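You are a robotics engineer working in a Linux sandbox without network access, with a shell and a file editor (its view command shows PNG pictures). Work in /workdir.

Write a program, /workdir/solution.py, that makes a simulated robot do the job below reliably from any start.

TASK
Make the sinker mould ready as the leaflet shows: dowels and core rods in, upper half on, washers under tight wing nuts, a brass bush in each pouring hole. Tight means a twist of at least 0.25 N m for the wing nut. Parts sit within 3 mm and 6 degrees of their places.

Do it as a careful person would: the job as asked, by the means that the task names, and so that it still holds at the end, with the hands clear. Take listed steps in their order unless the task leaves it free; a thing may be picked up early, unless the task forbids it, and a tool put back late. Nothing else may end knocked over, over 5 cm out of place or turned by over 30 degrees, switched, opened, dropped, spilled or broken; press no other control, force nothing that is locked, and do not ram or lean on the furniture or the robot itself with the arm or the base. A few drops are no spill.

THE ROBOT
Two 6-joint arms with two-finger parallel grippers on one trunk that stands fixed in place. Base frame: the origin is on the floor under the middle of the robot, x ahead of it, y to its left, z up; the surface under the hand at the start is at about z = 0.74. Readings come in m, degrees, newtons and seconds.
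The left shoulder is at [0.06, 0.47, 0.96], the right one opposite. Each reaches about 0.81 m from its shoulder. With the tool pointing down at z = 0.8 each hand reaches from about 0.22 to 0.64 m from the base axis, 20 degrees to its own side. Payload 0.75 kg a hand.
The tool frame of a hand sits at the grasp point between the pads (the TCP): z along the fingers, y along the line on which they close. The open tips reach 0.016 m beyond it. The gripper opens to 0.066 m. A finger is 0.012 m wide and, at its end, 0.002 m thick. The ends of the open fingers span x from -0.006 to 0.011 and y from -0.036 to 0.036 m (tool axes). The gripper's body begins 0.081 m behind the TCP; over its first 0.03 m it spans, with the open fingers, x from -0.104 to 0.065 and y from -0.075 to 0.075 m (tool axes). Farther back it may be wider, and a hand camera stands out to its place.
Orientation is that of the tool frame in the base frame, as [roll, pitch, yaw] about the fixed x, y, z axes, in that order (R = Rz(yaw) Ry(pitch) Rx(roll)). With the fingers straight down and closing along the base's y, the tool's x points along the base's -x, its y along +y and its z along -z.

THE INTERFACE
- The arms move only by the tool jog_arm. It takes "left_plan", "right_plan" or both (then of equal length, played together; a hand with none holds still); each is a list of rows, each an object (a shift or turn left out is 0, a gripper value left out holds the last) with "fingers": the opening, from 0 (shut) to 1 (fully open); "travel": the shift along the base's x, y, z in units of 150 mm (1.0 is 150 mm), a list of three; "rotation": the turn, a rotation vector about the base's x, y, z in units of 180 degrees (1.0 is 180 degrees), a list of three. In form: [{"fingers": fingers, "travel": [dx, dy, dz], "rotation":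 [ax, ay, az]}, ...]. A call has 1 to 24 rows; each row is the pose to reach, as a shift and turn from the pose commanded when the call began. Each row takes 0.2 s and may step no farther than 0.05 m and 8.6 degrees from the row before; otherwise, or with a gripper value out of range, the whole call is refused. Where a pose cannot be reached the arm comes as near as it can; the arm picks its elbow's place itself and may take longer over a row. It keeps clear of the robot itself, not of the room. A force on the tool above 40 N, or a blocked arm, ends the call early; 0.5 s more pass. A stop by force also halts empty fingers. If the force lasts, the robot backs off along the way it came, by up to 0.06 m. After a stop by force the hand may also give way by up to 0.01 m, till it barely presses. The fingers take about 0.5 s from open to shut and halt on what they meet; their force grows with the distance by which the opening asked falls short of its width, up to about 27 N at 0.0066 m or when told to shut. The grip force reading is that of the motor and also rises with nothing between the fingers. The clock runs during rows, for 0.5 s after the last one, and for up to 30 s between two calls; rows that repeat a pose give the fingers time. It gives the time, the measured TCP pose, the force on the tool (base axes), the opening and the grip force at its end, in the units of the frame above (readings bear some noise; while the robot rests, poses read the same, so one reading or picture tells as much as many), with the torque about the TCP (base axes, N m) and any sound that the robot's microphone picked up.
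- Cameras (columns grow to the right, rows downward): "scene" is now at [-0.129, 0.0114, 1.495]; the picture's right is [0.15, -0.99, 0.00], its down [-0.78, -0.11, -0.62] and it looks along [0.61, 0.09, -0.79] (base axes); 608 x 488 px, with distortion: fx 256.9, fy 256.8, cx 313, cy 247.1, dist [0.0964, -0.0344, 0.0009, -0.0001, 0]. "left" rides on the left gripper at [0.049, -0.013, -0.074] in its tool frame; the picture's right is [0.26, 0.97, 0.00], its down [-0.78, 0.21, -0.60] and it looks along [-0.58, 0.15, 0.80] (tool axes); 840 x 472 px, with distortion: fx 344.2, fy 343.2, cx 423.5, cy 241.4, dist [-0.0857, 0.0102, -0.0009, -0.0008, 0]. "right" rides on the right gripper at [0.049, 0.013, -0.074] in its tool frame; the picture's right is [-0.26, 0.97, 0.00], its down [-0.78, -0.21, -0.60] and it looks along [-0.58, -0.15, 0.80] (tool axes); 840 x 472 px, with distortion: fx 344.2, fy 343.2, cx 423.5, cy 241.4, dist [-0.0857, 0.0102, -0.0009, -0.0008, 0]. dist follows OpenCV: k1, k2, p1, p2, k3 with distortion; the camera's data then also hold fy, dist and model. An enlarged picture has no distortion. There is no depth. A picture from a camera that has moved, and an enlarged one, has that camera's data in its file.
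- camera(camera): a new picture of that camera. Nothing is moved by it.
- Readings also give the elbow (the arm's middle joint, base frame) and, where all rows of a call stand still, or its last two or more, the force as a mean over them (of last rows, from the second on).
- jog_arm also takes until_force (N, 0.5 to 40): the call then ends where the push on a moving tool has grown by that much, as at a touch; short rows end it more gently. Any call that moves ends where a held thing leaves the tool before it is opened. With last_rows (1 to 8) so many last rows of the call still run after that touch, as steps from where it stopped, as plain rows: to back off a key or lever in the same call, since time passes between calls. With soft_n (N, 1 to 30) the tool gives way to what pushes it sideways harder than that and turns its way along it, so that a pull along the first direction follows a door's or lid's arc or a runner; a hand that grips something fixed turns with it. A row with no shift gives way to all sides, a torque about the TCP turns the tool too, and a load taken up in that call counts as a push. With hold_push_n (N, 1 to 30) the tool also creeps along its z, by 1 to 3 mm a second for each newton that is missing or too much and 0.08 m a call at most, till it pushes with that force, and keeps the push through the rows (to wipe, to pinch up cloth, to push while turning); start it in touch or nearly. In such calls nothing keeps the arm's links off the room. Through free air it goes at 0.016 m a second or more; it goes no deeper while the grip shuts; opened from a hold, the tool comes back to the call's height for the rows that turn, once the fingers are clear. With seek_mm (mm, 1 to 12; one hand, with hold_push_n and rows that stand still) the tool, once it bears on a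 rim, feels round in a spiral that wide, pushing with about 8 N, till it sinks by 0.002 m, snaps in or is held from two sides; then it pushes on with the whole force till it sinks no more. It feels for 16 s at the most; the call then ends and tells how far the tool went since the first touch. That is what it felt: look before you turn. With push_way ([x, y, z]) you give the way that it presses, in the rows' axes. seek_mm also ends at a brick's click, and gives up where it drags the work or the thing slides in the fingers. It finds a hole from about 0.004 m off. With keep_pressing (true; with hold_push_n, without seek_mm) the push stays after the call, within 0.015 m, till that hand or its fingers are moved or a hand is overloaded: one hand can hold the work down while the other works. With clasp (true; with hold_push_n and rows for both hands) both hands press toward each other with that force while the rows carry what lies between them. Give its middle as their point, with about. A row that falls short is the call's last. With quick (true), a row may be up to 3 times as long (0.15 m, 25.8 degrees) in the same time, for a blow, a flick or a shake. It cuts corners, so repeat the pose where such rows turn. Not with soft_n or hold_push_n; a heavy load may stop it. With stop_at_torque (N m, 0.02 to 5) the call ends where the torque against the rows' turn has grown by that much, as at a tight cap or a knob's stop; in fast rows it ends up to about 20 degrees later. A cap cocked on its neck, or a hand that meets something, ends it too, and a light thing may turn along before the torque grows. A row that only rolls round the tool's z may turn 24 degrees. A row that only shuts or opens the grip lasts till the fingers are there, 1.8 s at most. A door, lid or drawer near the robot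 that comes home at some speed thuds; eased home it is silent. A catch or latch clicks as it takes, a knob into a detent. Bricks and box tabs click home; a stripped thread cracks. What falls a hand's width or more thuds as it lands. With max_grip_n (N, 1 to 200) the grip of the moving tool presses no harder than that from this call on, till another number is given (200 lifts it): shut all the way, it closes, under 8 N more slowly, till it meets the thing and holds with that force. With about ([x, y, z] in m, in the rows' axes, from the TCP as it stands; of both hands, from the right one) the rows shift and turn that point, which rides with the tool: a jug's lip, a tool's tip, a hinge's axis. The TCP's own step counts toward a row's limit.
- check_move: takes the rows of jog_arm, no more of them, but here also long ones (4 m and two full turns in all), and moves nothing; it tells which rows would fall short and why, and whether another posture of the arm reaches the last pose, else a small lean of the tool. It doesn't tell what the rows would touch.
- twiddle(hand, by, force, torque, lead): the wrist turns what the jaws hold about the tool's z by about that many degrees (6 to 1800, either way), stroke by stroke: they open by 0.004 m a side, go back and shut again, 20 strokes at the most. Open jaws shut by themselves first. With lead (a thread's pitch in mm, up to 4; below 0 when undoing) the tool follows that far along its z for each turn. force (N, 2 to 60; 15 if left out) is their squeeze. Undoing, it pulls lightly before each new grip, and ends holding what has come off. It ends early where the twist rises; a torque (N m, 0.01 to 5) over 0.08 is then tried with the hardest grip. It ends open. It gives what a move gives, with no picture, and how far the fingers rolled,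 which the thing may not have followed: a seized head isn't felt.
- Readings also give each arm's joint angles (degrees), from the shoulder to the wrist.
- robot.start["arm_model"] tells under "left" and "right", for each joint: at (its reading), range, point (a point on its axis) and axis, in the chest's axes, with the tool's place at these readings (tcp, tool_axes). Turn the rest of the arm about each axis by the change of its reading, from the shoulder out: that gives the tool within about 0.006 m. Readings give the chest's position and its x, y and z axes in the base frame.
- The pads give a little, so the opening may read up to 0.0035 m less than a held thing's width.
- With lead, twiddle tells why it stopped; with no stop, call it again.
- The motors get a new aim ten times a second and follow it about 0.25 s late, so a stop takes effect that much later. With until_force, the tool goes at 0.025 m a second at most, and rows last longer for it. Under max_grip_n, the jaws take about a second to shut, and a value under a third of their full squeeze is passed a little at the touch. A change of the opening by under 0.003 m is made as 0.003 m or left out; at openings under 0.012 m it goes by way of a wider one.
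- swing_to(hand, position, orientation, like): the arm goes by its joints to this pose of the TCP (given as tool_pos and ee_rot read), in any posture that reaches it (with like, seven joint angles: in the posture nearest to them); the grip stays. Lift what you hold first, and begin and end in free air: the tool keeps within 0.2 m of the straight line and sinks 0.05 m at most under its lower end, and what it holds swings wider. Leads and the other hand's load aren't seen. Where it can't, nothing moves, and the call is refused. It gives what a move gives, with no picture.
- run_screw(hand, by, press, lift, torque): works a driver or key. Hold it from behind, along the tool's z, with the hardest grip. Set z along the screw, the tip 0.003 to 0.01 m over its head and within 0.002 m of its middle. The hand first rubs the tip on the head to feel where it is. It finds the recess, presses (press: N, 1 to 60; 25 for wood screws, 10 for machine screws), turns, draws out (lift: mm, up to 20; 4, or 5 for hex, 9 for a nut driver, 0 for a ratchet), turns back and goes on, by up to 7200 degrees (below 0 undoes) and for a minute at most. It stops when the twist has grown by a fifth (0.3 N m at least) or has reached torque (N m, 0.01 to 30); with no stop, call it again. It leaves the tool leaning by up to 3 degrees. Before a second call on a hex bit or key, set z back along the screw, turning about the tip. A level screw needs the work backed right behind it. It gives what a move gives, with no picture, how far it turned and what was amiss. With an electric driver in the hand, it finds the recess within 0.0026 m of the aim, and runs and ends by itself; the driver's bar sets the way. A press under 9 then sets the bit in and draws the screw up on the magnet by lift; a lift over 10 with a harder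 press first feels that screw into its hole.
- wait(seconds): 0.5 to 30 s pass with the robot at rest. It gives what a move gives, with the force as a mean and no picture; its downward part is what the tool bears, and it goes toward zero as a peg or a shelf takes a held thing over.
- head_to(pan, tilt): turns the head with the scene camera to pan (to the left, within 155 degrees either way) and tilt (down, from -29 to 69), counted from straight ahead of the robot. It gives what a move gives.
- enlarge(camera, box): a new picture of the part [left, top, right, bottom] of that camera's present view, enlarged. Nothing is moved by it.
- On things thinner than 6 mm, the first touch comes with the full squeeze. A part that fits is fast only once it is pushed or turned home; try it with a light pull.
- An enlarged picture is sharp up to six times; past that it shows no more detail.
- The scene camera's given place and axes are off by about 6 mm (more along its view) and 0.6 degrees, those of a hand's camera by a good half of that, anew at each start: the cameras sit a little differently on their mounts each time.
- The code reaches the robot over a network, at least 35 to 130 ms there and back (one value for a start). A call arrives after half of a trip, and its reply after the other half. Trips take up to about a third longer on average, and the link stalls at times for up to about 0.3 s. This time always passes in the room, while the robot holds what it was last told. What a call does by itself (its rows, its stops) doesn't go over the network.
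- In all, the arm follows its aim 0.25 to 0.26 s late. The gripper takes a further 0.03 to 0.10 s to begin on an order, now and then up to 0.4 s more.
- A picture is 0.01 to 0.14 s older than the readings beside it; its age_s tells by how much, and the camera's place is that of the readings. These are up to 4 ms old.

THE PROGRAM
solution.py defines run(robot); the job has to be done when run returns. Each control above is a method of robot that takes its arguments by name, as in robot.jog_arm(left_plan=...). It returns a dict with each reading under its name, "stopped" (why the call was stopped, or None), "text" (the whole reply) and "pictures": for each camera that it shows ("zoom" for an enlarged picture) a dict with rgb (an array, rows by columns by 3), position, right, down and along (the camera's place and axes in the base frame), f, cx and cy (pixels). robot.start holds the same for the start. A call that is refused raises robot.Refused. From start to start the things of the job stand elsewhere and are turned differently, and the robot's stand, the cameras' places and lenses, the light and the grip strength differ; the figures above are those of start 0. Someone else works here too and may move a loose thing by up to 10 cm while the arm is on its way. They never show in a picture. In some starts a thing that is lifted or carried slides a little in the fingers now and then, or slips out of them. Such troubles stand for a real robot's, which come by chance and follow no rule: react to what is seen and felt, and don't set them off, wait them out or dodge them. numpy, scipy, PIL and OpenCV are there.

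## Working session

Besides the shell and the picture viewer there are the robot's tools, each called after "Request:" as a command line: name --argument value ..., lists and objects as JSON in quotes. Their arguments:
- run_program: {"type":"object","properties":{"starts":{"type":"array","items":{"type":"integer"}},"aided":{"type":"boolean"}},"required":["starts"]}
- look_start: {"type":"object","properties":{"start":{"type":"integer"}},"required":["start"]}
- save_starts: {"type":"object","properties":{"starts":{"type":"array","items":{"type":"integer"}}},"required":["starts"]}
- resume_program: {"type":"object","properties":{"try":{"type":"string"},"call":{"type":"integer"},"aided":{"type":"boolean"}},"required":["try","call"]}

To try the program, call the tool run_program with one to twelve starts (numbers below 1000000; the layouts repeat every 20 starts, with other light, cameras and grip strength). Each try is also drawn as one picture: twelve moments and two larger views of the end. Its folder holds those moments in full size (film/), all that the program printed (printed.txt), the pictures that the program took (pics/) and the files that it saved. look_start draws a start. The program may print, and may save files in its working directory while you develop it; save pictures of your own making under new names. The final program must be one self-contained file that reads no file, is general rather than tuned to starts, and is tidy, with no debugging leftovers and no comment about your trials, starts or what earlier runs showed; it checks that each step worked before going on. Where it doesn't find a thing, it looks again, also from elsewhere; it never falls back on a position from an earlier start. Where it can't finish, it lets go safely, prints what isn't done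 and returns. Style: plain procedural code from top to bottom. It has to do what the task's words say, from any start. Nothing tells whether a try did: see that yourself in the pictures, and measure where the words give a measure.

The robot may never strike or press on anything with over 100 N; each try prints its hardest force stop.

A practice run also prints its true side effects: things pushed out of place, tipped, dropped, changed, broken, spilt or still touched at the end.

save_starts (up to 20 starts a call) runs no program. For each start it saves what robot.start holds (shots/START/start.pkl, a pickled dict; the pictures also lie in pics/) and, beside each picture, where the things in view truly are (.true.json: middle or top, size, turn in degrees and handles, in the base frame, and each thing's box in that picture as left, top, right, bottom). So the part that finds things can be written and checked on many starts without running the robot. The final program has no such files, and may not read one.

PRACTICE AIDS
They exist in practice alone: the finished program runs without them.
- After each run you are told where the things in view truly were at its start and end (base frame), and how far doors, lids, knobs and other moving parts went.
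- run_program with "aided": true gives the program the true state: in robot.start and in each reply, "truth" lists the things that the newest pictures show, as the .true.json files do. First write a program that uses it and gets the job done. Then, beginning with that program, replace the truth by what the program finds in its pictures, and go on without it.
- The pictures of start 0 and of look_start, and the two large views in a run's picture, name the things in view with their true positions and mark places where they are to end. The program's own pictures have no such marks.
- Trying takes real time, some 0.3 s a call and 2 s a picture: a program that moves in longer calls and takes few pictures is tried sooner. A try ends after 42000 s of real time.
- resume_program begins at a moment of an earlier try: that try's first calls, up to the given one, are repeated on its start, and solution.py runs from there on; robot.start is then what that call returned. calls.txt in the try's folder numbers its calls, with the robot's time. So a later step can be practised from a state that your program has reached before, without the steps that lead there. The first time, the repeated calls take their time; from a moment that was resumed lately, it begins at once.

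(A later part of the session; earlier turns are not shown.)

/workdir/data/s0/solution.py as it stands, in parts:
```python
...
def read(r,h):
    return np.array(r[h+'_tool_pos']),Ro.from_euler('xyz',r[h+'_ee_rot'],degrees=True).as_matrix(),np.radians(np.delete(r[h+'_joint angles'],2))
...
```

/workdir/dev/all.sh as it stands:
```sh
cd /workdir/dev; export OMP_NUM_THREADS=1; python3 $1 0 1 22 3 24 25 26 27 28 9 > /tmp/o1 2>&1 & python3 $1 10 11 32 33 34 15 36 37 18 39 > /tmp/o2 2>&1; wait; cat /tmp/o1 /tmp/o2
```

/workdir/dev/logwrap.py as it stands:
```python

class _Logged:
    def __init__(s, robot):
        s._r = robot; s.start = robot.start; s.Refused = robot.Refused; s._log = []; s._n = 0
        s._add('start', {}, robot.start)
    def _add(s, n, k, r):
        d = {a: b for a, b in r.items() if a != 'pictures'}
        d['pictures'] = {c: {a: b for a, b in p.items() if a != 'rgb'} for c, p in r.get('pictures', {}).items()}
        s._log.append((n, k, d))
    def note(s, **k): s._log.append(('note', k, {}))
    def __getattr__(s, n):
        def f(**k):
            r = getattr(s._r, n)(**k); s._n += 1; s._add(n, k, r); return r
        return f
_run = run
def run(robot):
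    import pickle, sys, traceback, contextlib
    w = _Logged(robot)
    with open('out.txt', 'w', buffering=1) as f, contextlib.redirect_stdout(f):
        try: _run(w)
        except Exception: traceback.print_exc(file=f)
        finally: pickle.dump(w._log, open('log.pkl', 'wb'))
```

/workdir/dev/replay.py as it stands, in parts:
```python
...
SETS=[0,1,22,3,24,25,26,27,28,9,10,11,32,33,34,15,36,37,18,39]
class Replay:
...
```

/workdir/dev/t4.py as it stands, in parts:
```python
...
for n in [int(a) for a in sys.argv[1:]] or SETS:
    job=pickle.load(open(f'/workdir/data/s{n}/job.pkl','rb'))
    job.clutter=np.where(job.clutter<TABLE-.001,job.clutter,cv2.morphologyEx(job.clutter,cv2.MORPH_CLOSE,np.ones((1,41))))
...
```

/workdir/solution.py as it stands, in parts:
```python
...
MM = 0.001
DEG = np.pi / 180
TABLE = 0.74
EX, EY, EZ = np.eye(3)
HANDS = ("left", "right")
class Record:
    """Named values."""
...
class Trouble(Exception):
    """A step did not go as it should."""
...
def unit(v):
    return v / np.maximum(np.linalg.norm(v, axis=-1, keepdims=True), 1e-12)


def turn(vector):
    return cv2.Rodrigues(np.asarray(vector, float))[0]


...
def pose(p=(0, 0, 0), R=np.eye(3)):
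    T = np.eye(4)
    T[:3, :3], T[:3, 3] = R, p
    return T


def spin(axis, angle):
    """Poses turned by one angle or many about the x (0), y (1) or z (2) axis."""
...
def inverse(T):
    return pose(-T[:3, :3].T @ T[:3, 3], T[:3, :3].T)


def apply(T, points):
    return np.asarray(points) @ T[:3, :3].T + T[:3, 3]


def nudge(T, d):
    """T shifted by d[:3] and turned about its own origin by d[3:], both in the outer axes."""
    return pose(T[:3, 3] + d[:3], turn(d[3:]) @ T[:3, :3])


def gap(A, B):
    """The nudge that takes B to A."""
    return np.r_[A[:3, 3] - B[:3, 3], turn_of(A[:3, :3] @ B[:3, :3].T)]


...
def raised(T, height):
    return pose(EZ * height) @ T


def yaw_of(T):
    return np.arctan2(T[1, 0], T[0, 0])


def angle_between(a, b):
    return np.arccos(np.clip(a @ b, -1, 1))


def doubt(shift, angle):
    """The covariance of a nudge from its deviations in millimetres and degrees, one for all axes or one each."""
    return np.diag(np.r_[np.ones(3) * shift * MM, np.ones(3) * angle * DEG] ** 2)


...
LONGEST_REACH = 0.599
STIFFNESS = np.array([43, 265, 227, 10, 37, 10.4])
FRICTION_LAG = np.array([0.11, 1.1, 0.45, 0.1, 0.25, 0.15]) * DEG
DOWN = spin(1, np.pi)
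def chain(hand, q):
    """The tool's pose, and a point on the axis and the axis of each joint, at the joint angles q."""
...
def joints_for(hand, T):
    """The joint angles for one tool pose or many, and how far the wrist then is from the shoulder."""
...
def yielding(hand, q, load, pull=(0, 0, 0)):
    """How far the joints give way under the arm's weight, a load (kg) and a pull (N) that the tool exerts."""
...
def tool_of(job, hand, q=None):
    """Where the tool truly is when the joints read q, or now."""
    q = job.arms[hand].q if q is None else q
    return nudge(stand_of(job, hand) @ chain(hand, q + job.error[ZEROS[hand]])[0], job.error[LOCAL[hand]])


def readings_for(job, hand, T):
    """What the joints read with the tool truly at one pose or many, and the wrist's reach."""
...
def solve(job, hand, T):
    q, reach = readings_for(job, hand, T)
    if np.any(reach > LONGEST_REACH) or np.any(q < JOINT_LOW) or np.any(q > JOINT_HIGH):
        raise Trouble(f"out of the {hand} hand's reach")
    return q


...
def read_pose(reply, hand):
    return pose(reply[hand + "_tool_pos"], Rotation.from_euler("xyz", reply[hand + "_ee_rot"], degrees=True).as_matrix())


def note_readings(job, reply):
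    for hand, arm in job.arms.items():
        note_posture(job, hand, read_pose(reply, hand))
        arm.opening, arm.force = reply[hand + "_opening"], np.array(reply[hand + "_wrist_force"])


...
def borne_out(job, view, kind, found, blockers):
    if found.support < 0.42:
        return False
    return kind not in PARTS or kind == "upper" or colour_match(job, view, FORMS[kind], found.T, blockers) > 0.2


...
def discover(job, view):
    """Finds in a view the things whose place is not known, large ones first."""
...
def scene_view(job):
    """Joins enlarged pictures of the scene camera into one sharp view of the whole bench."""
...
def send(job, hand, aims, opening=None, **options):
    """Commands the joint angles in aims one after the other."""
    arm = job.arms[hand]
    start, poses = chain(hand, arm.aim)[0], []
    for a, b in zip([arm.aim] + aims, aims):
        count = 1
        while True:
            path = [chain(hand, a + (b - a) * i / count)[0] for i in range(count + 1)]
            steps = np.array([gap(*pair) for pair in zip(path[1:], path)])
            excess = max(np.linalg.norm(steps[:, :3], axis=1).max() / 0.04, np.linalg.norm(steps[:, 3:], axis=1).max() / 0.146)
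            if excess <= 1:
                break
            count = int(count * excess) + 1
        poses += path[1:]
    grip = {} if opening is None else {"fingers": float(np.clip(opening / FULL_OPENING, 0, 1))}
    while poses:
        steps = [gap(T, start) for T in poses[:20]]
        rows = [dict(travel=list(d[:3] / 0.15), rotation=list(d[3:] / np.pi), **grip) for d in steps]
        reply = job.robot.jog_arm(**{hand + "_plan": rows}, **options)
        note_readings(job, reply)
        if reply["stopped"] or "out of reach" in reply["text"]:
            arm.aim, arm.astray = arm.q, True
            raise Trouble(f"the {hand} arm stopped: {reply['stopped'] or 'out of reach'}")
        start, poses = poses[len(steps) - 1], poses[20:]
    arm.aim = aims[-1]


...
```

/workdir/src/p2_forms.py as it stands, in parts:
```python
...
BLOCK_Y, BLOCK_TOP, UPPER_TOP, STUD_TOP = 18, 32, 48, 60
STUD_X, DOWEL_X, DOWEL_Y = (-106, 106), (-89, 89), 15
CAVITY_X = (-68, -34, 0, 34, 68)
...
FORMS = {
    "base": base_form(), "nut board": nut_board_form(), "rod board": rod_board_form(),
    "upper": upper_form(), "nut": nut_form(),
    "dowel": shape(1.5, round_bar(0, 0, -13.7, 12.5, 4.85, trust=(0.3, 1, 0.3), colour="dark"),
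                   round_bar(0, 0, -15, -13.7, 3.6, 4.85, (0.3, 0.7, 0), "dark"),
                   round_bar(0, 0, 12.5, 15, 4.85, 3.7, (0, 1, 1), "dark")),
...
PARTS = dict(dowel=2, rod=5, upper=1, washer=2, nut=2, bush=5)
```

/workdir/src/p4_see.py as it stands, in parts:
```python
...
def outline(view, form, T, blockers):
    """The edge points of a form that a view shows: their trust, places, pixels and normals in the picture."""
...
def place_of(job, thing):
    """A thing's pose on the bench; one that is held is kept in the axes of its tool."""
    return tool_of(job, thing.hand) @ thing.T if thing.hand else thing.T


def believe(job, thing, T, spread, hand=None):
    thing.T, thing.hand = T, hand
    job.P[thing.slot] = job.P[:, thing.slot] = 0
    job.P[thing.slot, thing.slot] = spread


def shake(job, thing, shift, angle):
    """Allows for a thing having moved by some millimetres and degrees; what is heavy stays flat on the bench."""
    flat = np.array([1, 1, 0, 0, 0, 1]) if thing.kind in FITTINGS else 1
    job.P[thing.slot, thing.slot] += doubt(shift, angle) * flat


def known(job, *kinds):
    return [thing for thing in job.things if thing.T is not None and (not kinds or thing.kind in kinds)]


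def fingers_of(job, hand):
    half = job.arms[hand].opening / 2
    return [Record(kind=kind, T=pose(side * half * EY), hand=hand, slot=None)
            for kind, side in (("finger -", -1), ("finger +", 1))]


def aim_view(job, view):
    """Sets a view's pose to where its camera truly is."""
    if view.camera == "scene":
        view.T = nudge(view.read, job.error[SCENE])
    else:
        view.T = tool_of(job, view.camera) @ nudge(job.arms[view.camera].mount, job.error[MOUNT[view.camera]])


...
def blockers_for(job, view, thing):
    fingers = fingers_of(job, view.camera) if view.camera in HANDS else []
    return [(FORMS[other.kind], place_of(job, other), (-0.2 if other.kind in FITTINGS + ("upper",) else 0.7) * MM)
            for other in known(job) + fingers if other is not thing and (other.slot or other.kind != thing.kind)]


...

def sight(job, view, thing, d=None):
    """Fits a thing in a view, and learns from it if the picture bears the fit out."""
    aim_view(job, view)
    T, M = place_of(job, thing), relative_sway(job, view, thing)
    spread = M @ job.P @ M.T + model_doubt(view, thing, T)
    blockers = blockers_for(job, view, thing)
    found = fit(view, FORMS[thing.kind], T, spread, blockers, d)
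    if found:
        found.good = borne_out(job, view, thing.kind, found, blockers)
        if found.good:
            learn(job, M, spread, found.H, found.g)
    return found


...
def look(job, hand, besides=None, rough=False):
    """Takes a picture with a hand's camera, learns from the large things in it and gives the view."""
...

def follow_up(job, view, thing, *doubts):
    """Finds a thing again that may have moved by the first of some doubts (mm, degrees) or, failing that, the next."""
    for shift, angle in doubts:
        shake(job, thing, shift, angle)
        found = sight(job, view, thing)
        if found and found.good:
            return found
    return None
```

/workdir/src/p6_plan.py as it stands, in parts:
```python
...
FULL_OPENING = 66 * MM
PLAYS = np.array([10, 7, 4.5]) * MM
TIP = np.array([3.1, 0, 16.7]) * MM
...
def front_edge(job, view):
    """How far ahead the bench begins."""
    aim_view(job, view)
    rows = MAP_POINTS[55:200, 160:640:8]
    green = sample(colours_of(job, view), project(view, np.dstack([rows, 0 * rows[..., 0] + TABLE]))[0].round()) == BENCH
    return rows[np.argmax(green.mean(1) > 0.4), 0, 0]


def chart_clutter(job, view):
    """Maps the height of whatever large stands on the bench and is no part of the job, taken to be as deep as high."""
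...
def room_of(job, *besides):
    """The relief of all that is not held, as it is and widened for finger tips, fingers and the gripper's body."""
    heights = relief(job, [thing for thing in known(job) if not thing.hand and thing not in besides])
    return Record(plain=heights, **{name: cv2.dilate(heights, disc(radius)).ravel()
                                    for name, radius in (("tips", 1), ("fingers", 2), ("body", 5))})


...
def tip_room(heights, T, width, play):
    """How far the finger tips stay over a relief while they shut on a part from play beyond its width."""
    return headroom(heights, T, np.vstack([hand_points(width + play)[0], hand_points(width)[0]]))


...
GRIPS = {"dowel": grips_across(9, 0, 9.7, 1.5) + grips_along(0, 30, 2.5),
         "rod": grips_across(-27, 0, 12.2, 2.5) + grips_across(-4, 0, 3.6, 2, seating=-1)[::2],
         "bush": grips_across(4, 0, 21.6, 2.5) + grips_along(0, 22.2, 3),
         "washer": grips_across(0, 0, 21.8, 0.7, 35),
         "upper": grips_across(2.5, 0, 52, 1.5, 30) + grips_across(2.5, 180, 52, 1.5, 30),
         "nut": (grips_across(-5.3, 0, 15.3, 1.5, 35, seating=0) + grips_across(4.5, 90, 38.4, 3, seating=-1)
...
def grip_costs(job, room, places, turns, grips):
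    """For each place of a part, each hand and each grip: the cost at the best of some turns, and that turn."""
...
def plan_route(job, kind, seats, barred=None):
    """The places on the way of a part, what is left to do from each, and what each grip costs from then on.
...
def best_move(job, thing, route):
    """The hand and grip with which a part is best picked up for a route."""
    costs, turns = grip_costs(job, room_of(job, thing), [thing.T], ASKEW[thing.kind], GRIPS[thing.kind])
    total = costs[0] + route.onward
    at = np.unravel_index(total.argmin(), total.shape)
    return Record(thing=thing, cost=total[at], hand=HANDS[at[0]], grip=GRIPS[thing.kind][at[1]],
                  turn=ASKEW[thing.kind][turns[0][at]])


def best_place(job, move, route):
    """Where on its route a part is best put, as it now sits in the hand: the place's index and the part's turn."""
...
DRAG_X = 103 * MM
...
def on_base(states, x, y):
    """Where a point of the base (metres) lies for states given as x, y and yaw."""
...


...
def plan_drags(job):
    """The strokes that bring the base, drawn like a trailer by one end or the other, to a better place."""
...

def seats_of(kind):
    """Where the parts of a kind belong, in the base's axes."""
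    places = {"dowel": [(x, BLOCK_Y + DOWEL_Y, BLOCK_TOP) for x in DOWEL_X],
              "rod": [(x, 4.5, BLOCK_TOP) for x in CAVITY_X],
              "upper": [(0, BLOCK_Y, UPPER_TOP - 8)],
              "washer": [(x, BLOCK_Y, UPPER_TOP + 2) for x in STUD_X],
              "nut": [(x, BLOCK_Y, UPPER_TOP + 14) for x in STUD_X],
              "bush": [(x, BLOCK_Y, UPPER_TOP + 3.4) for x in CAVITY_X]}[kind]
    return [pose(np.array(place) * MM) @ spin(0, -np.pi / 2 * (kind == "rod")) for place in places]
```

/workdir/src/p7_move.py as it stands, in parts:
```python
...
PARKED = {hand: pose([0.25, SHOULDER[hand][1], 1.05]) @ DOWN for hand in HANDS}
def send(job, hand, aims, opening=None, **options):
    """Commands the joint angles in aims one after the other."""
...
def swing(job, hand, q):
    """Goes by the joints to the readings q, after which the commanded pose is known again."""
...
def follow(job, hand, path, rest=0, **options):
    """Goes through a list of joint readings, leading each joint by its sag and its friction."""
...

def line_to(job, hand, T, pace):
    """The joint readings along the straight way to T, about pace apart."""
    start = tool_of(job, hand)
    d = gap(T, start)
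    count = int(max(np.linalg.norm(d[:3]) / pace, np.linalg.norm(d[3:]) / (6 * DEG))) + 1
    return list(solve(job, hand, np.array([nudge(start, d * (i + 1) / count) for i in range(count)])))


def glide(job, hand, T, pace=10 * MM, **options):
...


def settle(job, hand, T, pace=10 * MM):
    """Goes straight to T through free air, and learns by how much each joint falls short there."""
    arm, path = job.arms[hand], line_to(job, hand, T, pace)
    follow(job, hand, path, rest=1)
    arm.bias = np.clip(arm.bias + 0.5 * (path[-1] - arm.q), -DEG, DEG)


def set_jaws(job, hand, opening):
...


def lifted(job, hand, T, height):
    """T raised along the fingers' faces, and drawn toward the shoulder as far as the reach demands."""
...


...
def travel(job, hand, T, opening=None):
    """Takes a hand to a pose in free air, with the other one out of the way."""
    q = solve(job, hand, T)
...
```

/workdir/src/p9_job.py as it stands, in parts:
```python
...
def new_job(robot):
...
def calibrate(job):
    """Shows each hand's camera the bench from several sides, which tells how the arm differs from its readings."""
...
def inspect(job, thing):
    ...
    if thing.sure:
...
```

```bash
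cd /workdir; cat > src/p8_handle.py <<'E'


# ---------------------------------------------------------------- picking up and putting down

UPPER_MASS = 0.5
# How far above its seat a part first meets the mould, and the points of the part that meet it (millimetres).
ENTRY = dict(dowel=15, rod=3.5, upper=28, washer=12, nut=8, bush=7.6)
LEADS = dict(dowel=[(0, 0, -15)], rod=[(0, 0, -10), (0, 0, 37)], upper=[(x, 0, -8) for x in STUD_X],
             washer=[(0, 0, -2)], nut=[(0, 0, -10)], bush=[(0, 0, -11)])


def opening_for(room, T, width):
    """The widest opening for which the finger tips have room at T."""
    spaces = np.array([tip_room(room.tips, T[None], width, play)[0] for play in PLAYS])
    return width + PLAYS[np.argmax(spaces > min(spaces.max(), 0) - MM)]


def grip_pose(job, move):
    """The tool's pose for a move's grip, with the finger tips just clear of the ground, and the opening to come with."""
    room, T = room_of(job, move.thing), move.thing.T @ move.turn @ move.grip.T
    opening = opening_for(room, T, move.grip.width)
    space = tip_room(room.plain.ravel(), T[None], move.grip.width, opening - move.grip.width)[0]
    return lifted(job, move.hand, T, np.clip(0.7 * MM - space, 0, 3 * MM)), opening


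def check_loose(job, hand, thing):
    if not follow_up(job, look(job, hand, thing), thing, (0.7, 1.5), (3, 6)):
        thing.sure = False
        raise Trouble(f"the {thing.kind} is not where it was")


def check_held(job, hand, view=None):
    thing = job.arms[hand].held
    if not follow_up(job, view or look(job, hand), thing, (0.4, 1.5), (2.5, 9)):
        raise Trouble(f"the {thing.kind} is not seen in the hand")


def pick_up(job, move, route):
    """Takes a part in the hand; gives the move, which is chosen anew if a closer look speaks against it."""
    thing = move.thing
    for _ in range(3):
        T, opening = grip_pose(job, move)
        travel(job, move.hand, lifted(job, move.hand, T, 0.05), opening)
        check_loose(job, move.hand, thing)
        costs = grip_costs(job, room_of(job, thing), [thing.T], move.turn[None], [move.grip])[0]
        if costs[0, HANDS.index(move.hand), 0] < move.effort + 2:
            break
        move = best_move(job, thing, route)
        if move.cost == np.inf:
            raise Trouble(f"no grip for the {thing.kind}")
    else:
        raise Trouble(f"no steady grip for the {thing.kind}")
    hand, arm = move.hand, job.arms[move.hand]
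    settle(job, hand, lifted(job, hand, grip_pose(job, move)[0], 0.02))
    check_loose(job, hand, thing)
    T, opening = grip_pose(job, move)
    settle(job, hand, lifted(job, hand, T, 0.012), opening=opening)
    glide(job, hand, T, 4 * MM, rest=1)
    set_jaws(job, hand, 0)
    if not -4.5 * MM < arm.opening - move.grip.width < 3 * MM:
        set_jaws(job, hand, opening)
        glide(job, hand, lifted(job, hand, T, 0.04))
        thing.sure = False
        raise Trouble(f"the fingers missed the {thing.kind}")
    meant = inverse(move.grip.T)
    held = nudge(meant, gap(inverse(tool_of(job, hand)) @ thing.T @ move.turn, meant) * [1, 0, 1, 0, 1, 0])
    believe(job, thing, held, doubt(0.8, 8 if thing.kind == "nut" else 2.5), hand)
    arm.held, arm.load, arm.bias, thing.seat = thing, UPPER_MASS * (thing.kind == "upper"), np.zeros(6), None
    glide(job, hand, lifted(job, hand, T, 0.045), 7 * MM, rest=1)
    check_held(job, hand)
    return move


def let_go(job, hand):
    """Opens the hand, draws it up and looks how the part has come to rest; tells whether it was seen."""
    arm = job.arms[hand]
    thing, T = arm.held, tool_of(job, hand)
    opening = opening_for(room_of(job), T, arm.opening + MM)
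    believe(job, thing, place_of(job, thing), doubt(0.7, 2))
    arm.held, arm.load, arm.bias = None, 0, np.zeros(6)
    follow(job, hand, [arm.q])
    set_jaws(job, hand, opening)
    glide(job, hand, lifted(job, hand, T, 0.04), 7 * MM, rest=1)
    thing.sure = bool(follow_up(job, look(job, hand, thing), thing, (0.5, 2), (3, 10)))
    return thing.sure


def set_down(job, hand, goal):
    thing = job.arms[hand].held
    travel(job, hand, lifted(job, hand, goal @ inverse(thing.T), 0.035))
    settle(job, hand, lifted(job, hand, goal @ inverse(thing.T), 0.015))
    check_held(job, hand)
    settle(job, hand, raised(goal, 6 * MM) @ inverse(thing.T))
    glide(job, hand, raised(goal, -1.5 * MM) @ inverse(thing.T), 3 * MM, rest=1)
    let_go(job, hand)


def holder_of(job, kind):
    return known(job, "upper")[0] if kind == "bush" else job.base


def misfit(job, thing, goal):
    """How far the leading points of a part are beside and above their places, at the worst."""
    leads = np.array(LEADS[thing.kind]) * MM
    off = apply(place_of(job, thing), leads) - apply(goal, leads)
    return np.linalg.norm(off[:, :2], axis=1).max(), off[:, 2].max()


def check_both(job, hand, holder):
    """Finds a held part and what it goes on in one picture."""
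    view = look(job, hand, holder)
    if not follow_up(job, view, holder, (0.3, 0.1), (2.5, 1.5)):
        raise Trouble(f"the {holder.kind} is not where it was")
    check_held(job, hand, view)


def line_up(job, hand, holder, seat):
    """Brings a held part just over the place where it enters its seat, which is given in its holder's axes."""
    thing = job.arms[hand].held
    for tries in range(7):
        for height in (8, 2.5):
            settle(job, hand, raised(holder.T @ seat, (ENTRY[thing.kind] + height) * MM) @ inverse(thing.T))
        if not tries:
            check_both(job, hand, holder)
        if misfit(job, thing, holder.T @ seat)[0] < (0.35 + 0.07 * tries) * MM:
            break


def insert(job, hand, seat):
    """Lowers a held part into its seat, with a new aim each time that it lands on the rim."""
    thing = job.arms[hand].held
    holder, entry = holder_of(job, thing.kind), ENTRY[thing.kind] * MM
    travel(job, hand, lifted(job, hand, holder.T @ seat @ inverse(thing.T), entry + 0.025))
    check_both(job, hand, holder)
    for tries in range(8):
        aim = pose(np.r_[job.dice.normal(size=2), 0] * 0.12 * tries * MM) @ seat
        line_up(job, hand, holder, aim)
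        glide(job, hand, raised(holder.T @ aim, max(entry - 6 * MM, -2 * MM)) @ inverse(thing.T), 2 * MM, rest=2)
        if thing.kind == "nut":
            return
        if thing.kind == "upper":
            check_both(job, hand, holder)
        if misfit(job, thing, holder.T @ seat)[1] < max(entry - 2.5 * MM, 1.5 * MM):
            break
    else:
        raise Trouble(f"the {thing.kind} does not go in")
    for depth in (2, 5, 9):
        glide(job, hand, raised(holder.T @ aim, -depth * MM) @ inverse(thing.T), 3 * MM, rest=2)
        if misfit(job, thing, holder.T @ seat)[1] < 0.8 * MM:
            break


def is_seated(job, thing, seat):
    goal = holder_of(job, thing.kind).T @ seat
    askew = angle_between(thing.T[:3, 2], goal[:3, 2])
    return np.linalg.norm(thing.T[:3, 3] - goal[:3, 3]) < 2.5 * MM and askew < 5 * DEG


def compliance(hand, q):
    T, points, axes = chain(hand, q)
    J = np.cross(axes, T[:3, 3] - points).T
    return J / STIFFNESS @ J.T


def drag(job, stroke):
    """Takes the base by one end, eases its weight and draws it along a stroke, pulling as hard as it takes."""
    hand, arm, base = stroke.hand, job.arms[stroke.hand], job.base
    travel(job, hand, lifted(job, hand, base.T @ stroke.grip, 0.06), FULL_OPENING)
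    check_loose(job, hand, base)
    settle(job, hand, lifted(job, hand, base.T @ stroke.grip, 0.025))
    glide(job, hand, base.T @ stroke.grip, 6 * MM, rest=1)
    set_jaws(job, hand, 0)
    first = tool_of(job, hand)
    held, shown = inverse(first) @ base.T, base.T
    end = np.array([stroke.end * DRAG_X, BLOCK_Y * MM, 17 * MM])
    goal = on_base(stroke.states[-1], *end[:2])
    pull = 4 * unit(goal - apply(base.T, end)[:2])
    for _ in range(len(stroke.states) + 8):
        T = tool_of(job, hand)
        step = goal - apply(T, TIP)[:2]
        if np.linalg.norm(step) < 6 * MM or arm.opening < 0.045:
            break
        step *= min(1, 0.012 / np.linalg.norm(step))
        wanted = pose(np.r_[apply(T, TIP)[:2] + step, apply(first, TIP)[2]]) @ spin(2, yaw_of(T @ held) - yaw_of(shown))
        q, reach = readings_for(job, hand, wanted @ pose(R=first[:3, :3]) @ pose(-TIP))
        if reach > LONGEST_REACH:
            break
        aim = q + yielding(hand, q, 0, np.r_[pull, 8]) + np.sign(q - arm.q) * FRICTION_LAG * [1, 1, 1, 0, 0, 0]
        send(job, hand, [(aim + arm.aim) / 2, aim, aim])
        short = step - (apply(tool_of(job, hand), TIP) - apply(T, TIP))[:2]
        pull = pull + 0.8 * np.linalg.solve(compliance(hand, q)[:2, :2], short)
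        pull *= min(1, 28 / np.linalg.norm(pull))
    for _ in range(2):
        send(job, hand, [arm.q + yielding(hand, arm.q, 0)] * 2)
    T = tool_of(job, hand)
    believe(job, base, pose([*(T @ held)[:2, 3], TABLE]) @ spin(2, yaw_of(T @ held)), doubt(0.01, 0.01))
    set_jaws(job, hand, FULL_OPENING)
    glide(job, hand, lifted(job, hand, T, 0.07), rest=1)
    if not follow_up(job, look(job, hand, base), base, (7, 3.5), (14, 7)):
        raise Trouble("the base is not where it was drawn")
E
cat >> src/p9_job.py <<'E'


def move_part(job, things, seats, barred=None):
    """Takes one of some parts a step toward one of the seats, or to a parking place if there are none."""
    kind = things[0].kind
    holder = holder_of(job, kind)
    route = plan_route(job, kind, [holder.T @ seat for seat in seats], barred)
    move = min((best_move(job, thing, route) for thing in things), key=lambda move: move.cost)
    if move.cost == np.inf:
        raise Trouble(f"no grip for a {kind}")
    move = pick_up(job, move, route)
    index, turned = best_place(job, move, route)
    if index >= len(seats):
        set_down(job, move.hand, route.places[index] @ turned)
        return
    insert(job, move.hand, seats[index] @ turned)
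    if kind == "nut":
        screw_down(job, move.hand, seats[index])
    if not let_go(job, move.hand) or not is_seated(job, move.thing, seats[index]):
        raise Trouble(f"the {kind} does not sit right")
    move.thing.seat = seats[index]


def fit_kind(job, kind):
    while True:
        loose = [thing for thing in known(job, kind) if thing.seat is None]
        if not loose:
            break
        for thing in loose:
            if not thing.sure:
                inspect(job, thing)
        move_part(job, loose, [seat for seat in SEATS[kind] if all(thing.seat is not seat for thing in job.things)])


def bring_mould_near(job):
    for _ in range(10):
        strokes = plan_drags(job)
        if not strokes:
            break
        drag(job, strokes[0])
E
python3 - <<'E'
s=open('src/p6_plan.py').read()
a=s.index("def seats_of")
s=s[:a].rstrip()+'\n'
s=s.replace("Record(thing=thing, cost=total[at], hand","Record(thing=thing, cost=total[at], effort=costs[0][at], hand")
open('src/p6_plan.py','w').write(s)
s=open('src/p2_forms.py').read()
s+='''# Where the parts belong, in the axes of the base; the bushes in those of the upper half.
SEATS = {"dowel": [pose(MM * np.array([x, BLOCK_Y + DOWEL_Y, BLOCK_TOP])) for x in DOWEL_X],
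         "rod": [pose(MM * np.array([x, 4.5, BLOCK_TOP])) @ spin(0, -np.pi / 2) for x in CAVITY_X],
         "upper": [pose(MM * np.array([0, BLOCK_Y, UPPER_TOP - 8]))],
         "washer": [pose(MM * np.array([x, BLOCK_Y, UPPER_TOP + 2])) for x in STUD_X],
         "nut": [pose(MM * np.array([x, BLOCK_Y, UPPER_TOP + 14])) for x in STUD_X],
         "bush": [pose(MM * np.array([x, 0, 11.4])) for x in CAVITY_X]}
'''
open('src/p2_forms.py','w').write(s)
s=open('src/p7_move.py').read()
s=s.replace("def settle(job, hand, T, pace=10 * MM):","def settle(job, hand, T, **options):").replace("line_to(job, hand, T, pace)\n    follow(job, hand, path, rest=1)","line_to(job, hand, T, 10 * MM)\n    follow(job, hand, path, rest=1, **options)")
open('src/p7_move.py','w').write(s)
s=open('src/p4_see.py').read()
s=s.replace("def sight(job, view, thing, d=None):","def sight(job, view, thing, d=None, least=0):")
s=s.replace("found.good = borne_out(","found.good = found.support > least and borne_out(")
a=s.index("def follow_up")
s=s[:a]+'''def follow_up(job, view, thing, slight, great):
    """Finds a thing again that may have moved slightly or, if that fits poorly, more (millimetres and degrees)."""
    for moved, least in ((slight, 0.7), (great, 0)):
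        shake(job, thing, *moved)
        found = sight(job, view, thing, least=least)
        if found and found.good:
            return found
    return None
'''
open('src/p4_see.py','w').write(s)
s=open('src/p9_job.py').read()
s=s.replace("all(thing.seat is not seat for thing in job.things)","not any(np.array_equal(thing.seat, seat) for thing in known(job, kind))")
open('src/p9_job.py','w').write(s)
E
cat > dev/aid.py <<'E'

# ---- practice helpers
np.set_printoptions(precision=2,suppress=True,linewidth=200)
import pickle,time,os
U6=np.repeat([1e3,1/DEG],3)
NAMES={'sinker mould base':'base','core rod':'rod','brass sprue bush':'bush','upper mould half':'upper','steel dowel':'dowel','thick washer':'washer','wing nut':'nut'}
def ori(p,yaw=0,tilt=0): return pose(p)@spin(2,yaw*DEG)@spin(1,tilt*DEG)@DOWN
class _P(pickle.Pickler):
    def persistent_id(s,o): return 'R' if o is Record else None
class _U(pickle.Unpickler):
    def persistent_load(s,i): return Record
def _n(job): return getattr(job.robot,'_n',0)
def save(job,name):
    r,v=job.robot,getattr(job,'scene',None); job.robot=None
    if v is not None:
        if not hasattr(v,'file'): v.file=f'scene{getattr(r,"_n",0)}.jpg'; cv2.imwrite(v.file,v.smooth.astype(np.uint8),[1,97]); v.dir=os.getcwd()
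        job.scene=Record(**{k:x for k,x in vars(v).items() if k not in('smooth','level','edges','colours')})
    _P(open(name+'.pkl','wb')).dump(job); job.robot,job.scene=r,v
def load(robot,f):
    job=_U(open(f,'rb')).load(); job.robot=robot; v=getattr(job,'scene',None)
    if v is not None:
        import glob
        g=[x for x in [os.path.dirname(f)+'/'+v.file]+sorted(glob.glob('/workdir/runs/*_'+os.path.dirname(f).split('_')[-1]+'/'+v.file))[::-1] if os.path.exists(x)]
        v.smooth=cv2.imread(g[0]).astype(np.float32); v.level=cv2.GaussianBlur(v.smooth,(0,0),5); v.edges=v.colours=None
    return job
def overlay(job,view,name):
    aim_view(job,view); im=(255*(view.smooth/255)**.7).astype(np.uint8)
    for th in known(job)+(fingers_of(job,view.camera) if view.camera!='scene' else []):
        for u,v in outline(view,FORMS[th.kind],place_of(job,th),blockers_for(job,view,th))[2]: cv2.circle(im,(int(u*16),int(v*16)),8,(255,0,255),-1,cv2.LINE_AA,4)
    cv2.imwrite(name+'.jpg',im[...,::-1])
E
cat > dev/trace.py <<'E'

# ---- tracing
PEND=[]; TRUTH=[]
def flush(job):
    while PEND: v,n=PEND.pop(); overlay(job,v,f'v{n}')
def wrap(name):
    def deco(f):
        old=globals()[name]; globals()[name]=lambda *a,**k: f(old,*a,**k)
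    return deco
def P(job,*a): print(f'[{_n(job)}]',*a)
def mm(v): return np.round(np.asarray(v)*1e3,1).tolist()
def terr(job,th):
    L=job.robot._log; T=place_of(job,th); tr=next((e[2]['truth'] for e in L[::-1] if 'truth' in e[2]),[])
    c=[(np.array(t['centre'])-(th.kind=='base')*.03*EZ,t['tilt']) for t in tr if NAMES.get(t['name'])==th.kind]
    if not c: return ''
    p,tilt=min(c,key=lambda x:np.linalg.norm(x[0]-T[:3,3]))
    return f'err{mm(T[:3,3]-p)} tilt {angle_between(T[:3,2],EZ)/DEG:.0f}/{tilt:.0f}'
@wrap('hand_view')
def _(old,job,hand):
    flush(job); v=old(job,hand); PEND.append((v,_n(job))); return v
@wrap('send')
def _(old,job,*a,**k): flush(job); return old(job,*a,**k)
@wrap('follow_up')
def _(old,job,view,th,*a):
    T0=th.T; f=old(job,view,th,*a)
    P(job,'  see',th.kind,'held' if th.hand else '',f'{f.support:.2f} w{f.weight:.0f}' if f else 'NOT SEEN',np.round(gap(th.T,T0)*U6,1).tolist(),terr(job,th)); return f
@wrap('inspect')
def _(old,job,th):
    T0=th.T; old(job,th); P(job,'inspect',th.kind,th.sure,mm(th.T[:3,3]) if th.T is not None else None,terr(job,th) if th.T is not None else '')
@wrap('pick_up')
def _(old,job,m,route):
    P(job,'PICK',m.thing.kind,mm(m.thing.T[:3,3]),m.hand,'grip',[g is m.grip for g in GRIPS[m.thing.kind]].index(True),f'cost {m.cost:.1f}/{m.effort:.1f}')
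    return old(job,m,route)
@wrap('set_jaws')
def _(old,job,hand,o): old(job,hand,o); P(job,'  jaws',round(o*1e3,1),'->',round(job.arms[hand].opening*1e3,1))
@wrap('misfit')
def _(old,job,th,goal):
    r=old(job,th,goal); P(job,'  misfit',mm(r)); return r
@wrap('set_down')
def _(old,job,hand,goal): P(job,'SET DOWN',mm(goal[:3,3]),goal[2,:3].round(1)); return old(job,hand,goal)
@wrap('insert')
def _(old,job,hand,seat): P(job,'INSERT',mm(seat[:3,3])); return old(job,hand,seat)
@wrap('is_seated')
def _(old,job,th,seat):
    r=old(job,th,seat); P(job,'SEATED',th.kind,r,np.round(gap(inverse(holder_of(job,th.kind).T)@th.T,seat)*U6,1)[:3].tolist()); return r
@wrap('move_part')
def _(old,job,*a):
    flush(job); save(job,f'c{_n(job)}'); return old(job,*a)
@wrap('drag')
def _(old,job,s):
    flush(job); save(job,f'c{_n(job)}'); P(job,'DRAG',s.hand,s.end,len(s.states),'tool z',s.grip[:3,2].round(2),'to',s.states[-1]*[1e3,1e3,1/DEG]); old(job,s)
    P(job,'  base at',mm(job.base.T[:2,3]),round(yaw_of(job.base.T)/DEG,1))
E
cat > dev/mk.sh <<'E'
cd /workdir; if [ "$1" = e0 ]; then cat src/p[1-9]_*.py dev/aid.py > solution.py; else cat src/p[1-9]_*.py dev/aid.py dev/trace.py dev/$1.py dev/logwrap.py > solution.py; fi; python3 -c "import solution"; python3 -m pyflakes solution.py 2>/dev/null | grep undefined
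E
cat > dev/e6.py <<'E'
def run(robot):
    job=new_job(robot)
    for h in HANDS: swing(job,h,joints_for(h,PARKED[h])[0]); job.arms[h].parked=True; job.arms[h].bias=np.zeros(6)
    v=job.scene=scene_view(job); job.front=front_edge(job,v); discover(job,v); chart_clutter(job,v)
    calibrate(job); chart_clutter(job,v)
    for i,th in enumerate(sorted(known(job,*PARTS),key=lambda t:t.T[1,3])):
        try: inspect(job,th)
        except Trouble as e: print(th.kind,e); continue
    try:
        bring_mould_near(job)
        for kind in ('dowel','rod','upper','washer'): fit_kind(job,kind)
    finally: flush(job); save(job,f'c{_n(job)}')
E
bash dev/mk.sh e6; python3 -c "import pyflakes" 2>&1 | tail -1
```

```text
ModuleNotFoundError: No module named 'pyflakes'
```

```bash
cd /workdir; cat > dev/undef.py <<'E'
import sys,dis,builtins; sys.path.insert(0,'/workdir')
import solution
def walk(c):
    for i in dis.get_instructions(c):
        if i.opname=='LOAD_GLOBAL' and not hasattr(solution,i.argval) and not hasattr(builtins,i.argval): print('UNDEFINED',i.argval,'in',c.co_name)
    for k in c.co_consts:
        if hasattr(k,'co_code'): walk(k)
walk(compile(open('/workdir/solution.py').read(),'s','exec'))
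E
sed -i 's/python3 -c "import solution"; python3 -m pyflakes.*/python3 dev\/undef.py/' dev/mk.sh
cat > dev/mock.py <<'E'
from replay import *
import solution as S
class Mock:
    """kinematic stand-in: catches plain bugs, counts rows"""
    def __init__(s,job): s.job=job; s.cmd={h:PARKED[h] for h in HANDS}; s.open={h:.066 for h in HANDS}; s.t=0; s.way={h:np.zeros(6) for h in HANDS}; s.q={h:joints_for(h,PARKED[h])[0] for h in HANDS}; s.width=0
    def reply(s):
        r=dict(stopped=None,text='')
        for h in HANDS:
            T=chain(h,s.q[h])[0]; r.update({h+'_tool_pos':T[:3,3],h+'_ee_rot':Rotation.from_matrix(T[:3,:3]).as_euler('xyz',degrees=True),h+'_opening':s.open[h],h+'_wrist_force':np.zeros(3)})
        return r
    def goto(s,h,T):
        a,reach=joints_for(h,T); assert reach<.604,reach
        q=a-yielding(h,s.q[h],s.job.arms[h].load); s.q[h]=np.clip(s.q[h],q-FRICTION_LAG,q+FRICTION_LAG); s.cmd[h]=T
    def swing_to(s,hand,position,orientation,like): s.goto(hand,pose(position,Rotation.from_euler('xyz',orientation,degrees=True).as_matrix())); return s.reply()
    def jog_arm(s,left_plan=None,right_plan=None,**k):
        h='left' if left_plan else 'right'; T0=s.cmd[h]; s.t+=.7
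        for r in left_plan or right_plan:
            s.goto(h,nudge(T0,np.r_[np.array(r['travel'])*.15,np.array(r['rotation'])*np.pi])); s.t+=.2
            if 'fingers' in r: s.open[h]=r['fingers']*.066 or s.width
        return s.reply()
S.look=lambda *a,**k:None; S.follow_up=lambda *a:True; S.identify=lambda *a:True; S.sight=lambda *a:None
gp=S.grip_pose
def grip_pose(job,m): job.robot.width=m.grip.width; return gp(job,m)
S.grip_pose=grip_pose
dr=S.drag
def drag(job,s):
    job.robot.width=.052; dr(job,s); job.base.T=pose([*s.states[-1][:2],TABLE])@spin(2,s.states[-1][2]); out.append('D')
S.drag=drag
pu=S.pick_up
def pick_up(job,m,r):
    out.append(f"{m.thing.kind[0]}{m.hand[0]}{[g is m.grip for g in GRIPS[m.thing.kind]].index(True)}({m.effort:.0f}/{m.cost:.0f})")
    if len(out)>45: raise Trouble('loop')
    return pu(job,m,r)
S.pick_up=pick_up
S.screw_down=lambda job,h,seat: glide(job,h,raised(tool_of(job,h),-misfit(job,job.arms[h].held,job.base.T@seat)[1]))
S.is_seated=lambda *a:True
for n in [int(a) for a in sys.argv[1:]] or SETS:
    r=Replay(n); job=new_job(r); old=pickle.load(open(f'/workdir/data/s{n}/job.pkl','rb')); job.clutter,job.front,job.scene=old.clutter,old.front,None
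    job.clutter=np.where(job.clutter<TABLE-.001,job.clutter,cv2.morphologyEx(job.clutter,cv2.MORPH_CLOSE,np.ones((1,41))))
    for a,b in zip(job.things,old.things): a.T=b.T
    job.robot=Mock(job); out=[]; t=time.time()
    for h in HANDS: swing(job,h,joints_for(h,PARKED[h])[0]); job.arms[h].parked=True; job.arms[h].bias=np.zeros(6)
    calibrate(job); bring_mould_near(job)
    for kind in PARTS:
        try: fit_kind(job,kind)
        except Trouble as e:
            out.append(f'<<{e}>>')
            for h in HANDS:
                if job.arms[h].held: job.arms[h].held.T=None; job.arms[h].held=None
    print(n,'cpu',round(time.time()-t),'sim',round(job.robot.t),' '.join(out),flush=True)
E
bash dev/mk.sh e0; cd dev; python3 mock.py 0 1 2>&1 | tail -20
```

```text
UNDEFINED screw_down in move_part
    calibrate(job); bring_mould_near(job)
                    ~~~~~~~~~~~~~~~~^^^^^
  File "/workdir/solution.py", line 1711, in bring_mould_near
    drag(job, strokes[0])
    ~~~~^^^^^^^^^^^^^^^^^
  File "/workdir/dev/mock.py", line 27, in drag
    job.robot.width=.052; dr(job,s); job.base.T=pose([*s.states[-1][:2],TABLE])@spin(2,s.states[-1][2]); out.append('D')
                          ~~^^^^^^^
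  File "/workdir/solution.py", line 1617, in drag
    glide(job, hand, lifted(job, hand, T, 0.07), rest=1)
    ~~~~~^^^^^^^^^^^^^^^^^^^^^^^^^^^^^^^^^^^^^^^^^^^^^^^
  File "/workdir/solution.py", line 1345, in glide
    follow(job, hand, line_to(job, hand, T, pace), **options)
                      ~~~~~~~^^^^^^^^^^^^^^^^^^^^
  File "/workdir/solution.py", line 1341, in line_to
    return list(solve(job, hand, np.array([nudge(start, d * (i + 1) / count) for i in range(count)])))
                ~~~~~^^^^^^^^^^^^^^^^^^^^^^^^^^^^^^^^^^^^^^^^^^^^^^^^^^^^^^^^^^^^^^^^^^^^^^^^^^^^^^^^
  File "/workdir/solution.py", line 338, in solve
    raise Trouble(f"out of the {hand} hand's reach")
solution.Trouble: out of the right hand's reach
```

```bash
cd /workdir; python3 - <<'E'
s=open('src/p7_move.py').read()
s=s.replace("    return list(solve(job, hand, np.array([nudge(start, d * (i + 1) / count) for i in range(count)])))",
"    return [readings_for(job, hand, nudge(start, d * i / count))[0] for i in range(1, count)] + [solve(job, hand, T)]")
open('src/p7_move.py','w').write(s)
s=open('dev/mock.py').read()
s=s.replace("dr=S.drag\n","dr=S.drag; S.yielding=lambda h,q,l,p=None: yielding(h,q,l)\n")
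open('dev/mock.py','w').write(s)
E
bash dev/mk.sh e0; bash dev/all.sh mock.py 2>&1 | tail -40
```

```text
UNDEFINED screw_down in move_part
Still running in the background as job /tmp/bash_jobs.1000/dde3aac78e6d (pid 3745).
```

```bash
cat /tmp/o1 /tmp/o2; kill -- -$(cat /tmp/bash_jobs.1000/dde3aac78e6d/pid)
```

```text
0 cpu 56 sim 674 D dr36(0/0) dr41(1/2) rl54(0/1) rl19(0/1) rl18(0/1) rl20(0/1) rl21(1/2) ur5(0/0) wr7(0/0) wr12(1/3) nr61(4/12) nr7(0/0) nr71(0/15) nr42(2/10) nl7(0/0) bl36(0/0) bl37(0/0) bl37(1/1) bl27(2/4) bl26(3/6)
1 cpu 78 sim 912 D D D D D D dr36(0/0) dr31(1/2) rl18(0/1) rl18(0/1) rl20(0/1) rl8(2/12) rr21(1/2) rl99(6/15) rl48(2/5) ur4(1/1) wr7(0/0) wr12(1/3) nr41(2/10) nr7(0/0) nr42(3/17) nl9(1/6) nl7(0/0) bl36(0/0) bl34(0/0) bl27(2/4) bl55(0/10) bl26(2/4) bl72(1/11) bl46(2/5)
22 cpu 67 sim 781 D D D dr36(0/0) dr29(1/4) rl19(0/0) rl20(0/0) rl18(0/1) rl19(0/1) rl99(0/6) rl54(0/0) ur18(1/8) ur23(0/1) wr7(0/0) wl13(5/6) nr40(3/12) nr7(0/0) nr59(5/13) nl7(1/1) bl36(0/0) bl36(0/0) bl35(0/0) bl54(0/9) bl46(2/4) bl63(2/14) bl27(2/5)
3 cpu 60 sim 792 D D dr41(2/4) dr20(9/20) dr25(3/7) rl18(0/0) rl18(0/0) rl18(0/0) rl17(0/1) rl99(0/6) rl57(0/1) ur14(1/2) wr7(0/0) wr7(0/9) wl9(6/6) nr41(2/10) nr7(0/0) nr94(1/16) nl41(3/11) nl7(0/0) bl34(0/0) bl37(0/0) bl34(0/0) bl27(2/4) bl55(0/10) bl28(3/5)
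24 cpu 63 sim 847 D D D D dr37(0/0) dr60(3/13) dr25(3/6) rl21(0/1) rl22(0/2) rl23(1/3) rl99(0/7) rr57(2/2) rl80(3/10) rr22(2/3) ur6(0/1) wr7(0/0) wr11(1/3) nr93(1/16) nr41(2/10) nr7(0/0) nr78(7/24) nr40(1/10) nl7(0/1) bl34(0/0) bl33(0/1) bl39(0/1) bl27(2/4) bl46(2/5)
25 cpu 55 sim 732 D D dr36(0/0) dr42(1/3) rl18(0/0) rl18(0/0) rl20(0/1) rl21(0/2) rl14(1/9) rr51(1/2) ur24(2/3) wr6(0/0) wr13(3/7) nr94(0/15) nr61(2/10) nr7(0/1) nr94(0/15) nl60(3/10) nl7(0/0) bl35(0/0) bl35(0/0) bl34(0/0) bl34(0/0) bl26(5/9)
26 cpu 64 sim 729 D D D D dr37(0/0) dr41(1/2) rl18(0/1) rl19(0/1) rl19(0/1) rl19(0/1) rl20(1/2) ur5(1/1) wr7(0/0) wr12(1/4) nr7(0/1) nr70(0/15) nl61(2/10) nl7(0/0) bl36(0/0) bl36(0/0) bl36(0/0) bl47(4/7) bl56(0/10) bl28(3/5)
27 cpu 66 sim 711 D D D dr37(0/0) <<no grip for a dowel>> rl52(0/1) rl52(0/1) rl21(0/1) rl52(1/2) rl100(1/7) rr16(0/1) ur4(1/3) wr7(0/0) wr8(0/6) wl7(1/2) nr40(5/14) nr7(0/0) nr94(2/17) nr41(2/10) nl7(0/1) bl35(0/0) bl35(0/0) bl35(0/0) bl35(0/0) bl38(0/1)
28 cpu 56 sim 625 D dr36(0/0) dr41(1/2) rl18(0/0) rl18(0/0) rl18(0/1) rl18(0/1) rl56(3/3) ur18(0/0) wr8(0/0) wr12(1/2) nr41(2/10) nr7(0/0) nr91(6/21) nr41(2/10) nl7(0/0) bl35(0/0) bl35(0/0) bl34(0/1) bl33(0/1) bl40(1/2)
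10 cpu 61 sim 744 D D D dr37(0/0) dr33(0/1) rl18(0/1) rl19(0/1) rl21(0/2) rl58(1/7) rr54(0/0) rl14(1/8) rr53(1/1) ur6(0/0) wr7(0/0) wr11(0/1) nr40(2/10) nr7(0/0) nr41(4/14) nl7(1/2) bl35(0/0) bl34(0/0) bl34(1/1) bl27(2/4) bl43(3/5)
11 cpu 70 sim 741 D D dr36(0/0) dr40(0/2) rl18(0/0) rl18(0/0) rl18(0/1) rl101(0/7) rl57(0/2) <<no grip for a rod>> ur19(0/0) wr7(0/0) wr11(1/2) nr94(0/15) nr41(2/10) nr7(0/0) nr71(4/19) nr40(1/10) nl7(0/0) bl35(0/0) bl36(0/0) bl44(3/5) bl14(3/13) br46(2/4) bl63(2/14) bl26(2/5)
32 cpu 66 sim 690 D D D D dr37(0/0) dr41(1/2) rl51(0/1) rl21(0/1) rl22(0/2) rl22(1/3) rl48(3/5) ur4(0/0) wr7(0/0) wr13(2/4) nr41(2/10) nr7(0/0) nr42(5/13) nl7(0/1) bl34(0/0) bl34(0/0) bl33(0/1) bl32(1/1) bl26(5/9)
33 cpu 64 sim 713 D D D D dr37(0/0) dr41(1/2) rl18(0/0) rl18(0/0) rl17(0/0) rl57(0/1) rl57(2/4) ur18(0/0) wr7(0/0) wr12(1/3) nr40(4/13) nr7(0/0) nr71(0/16) nl41(2/11) nl7(0/0) bl34(0/0) bl34(0/0) bl33(0/0) bl47(3/7) bl63(2/14) bl27(2/4)
34 cpu 44 sim 653 D dr37(0/0) dr40(0/1) rl21(0/1) rl22(0/1) rl23(1/2) rl24(1/3) rl24(2/5) ur6(0/0) wr7(0/0) wr11(1/3) nr40(5/13) nr7(0/0) nr40(6/14) nl7(0/1) bl34(0/0) bl34(0/0) bl33(0/1) bl32(1/1) bl27(2/4)
15 cpu 53 sim 674 D dr37(0/0) dr40(0/1) rl19(0/1) rl19(0/1) rl19(0/1) rl19(1/1) rl20(2/4) ur21(0/1) wr8(0/0) wr12(1/3) nr41(2/10) nl7(0/0) nr40(5/14) nr7(0/0) bl36(0/0) bl36(0/0) bl36(0/0) bl35(0/0) bl18(0/10) br27(2/4)
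36 cpu 53 sim 686 D D dr37(0/0) dr26(4/8) rl18(0/0) rl18(0/0) rl17(0/1) rl56(0/2) rl58(4/6) ur16(0/1) wr7(0/0) wr12(2/4) nr42(2/10) nr7(0/0) nr88(3/25) nl67(0/15) nl40(1/10) nl7(0/0) bl36(0/0) bl34(0/0) bl36(0/0) bl32(1/1) bl40(1/2)
37 cpu 55 sim 616 D dr35(0/0) dr37(0/0) rl18(0/0) rl19(0/0) rl19(0/1) rl19(1/3) rl81(2/8) rr52(0/1) ur20(0/0) wr7(0/0) wr5(0/1) nr40(3/12) nl7(0/0) <<no grip for a nut>> bl36(0/0) bl36(0/0) bl35(0/0) bl38(0/1) bl56(0/10) br27(2/4)
18 cpu 70 sim 726 D D dr54(0/10) dr25(3/6) dr72(1/10) dr25(3/6) rl18(0/0) rl18(0/0) rl18(3/3) rl81(0/6) rl17(0/0) rl16(7/7) ur10(4/10) ur17(0/0) wr8(0/0) wr11(1/3) nr61(2/10) nr7(0/1) nr41(2/11) nl7(0/1) bl34(0/0) bl33(0/1) bl38(0/1) bl33(0/1) bl32(0/1)
```

```bash
cd /workdir; bash dev/mk.sh e6
```

```text
UNDEFINED screw_down in move_part
```

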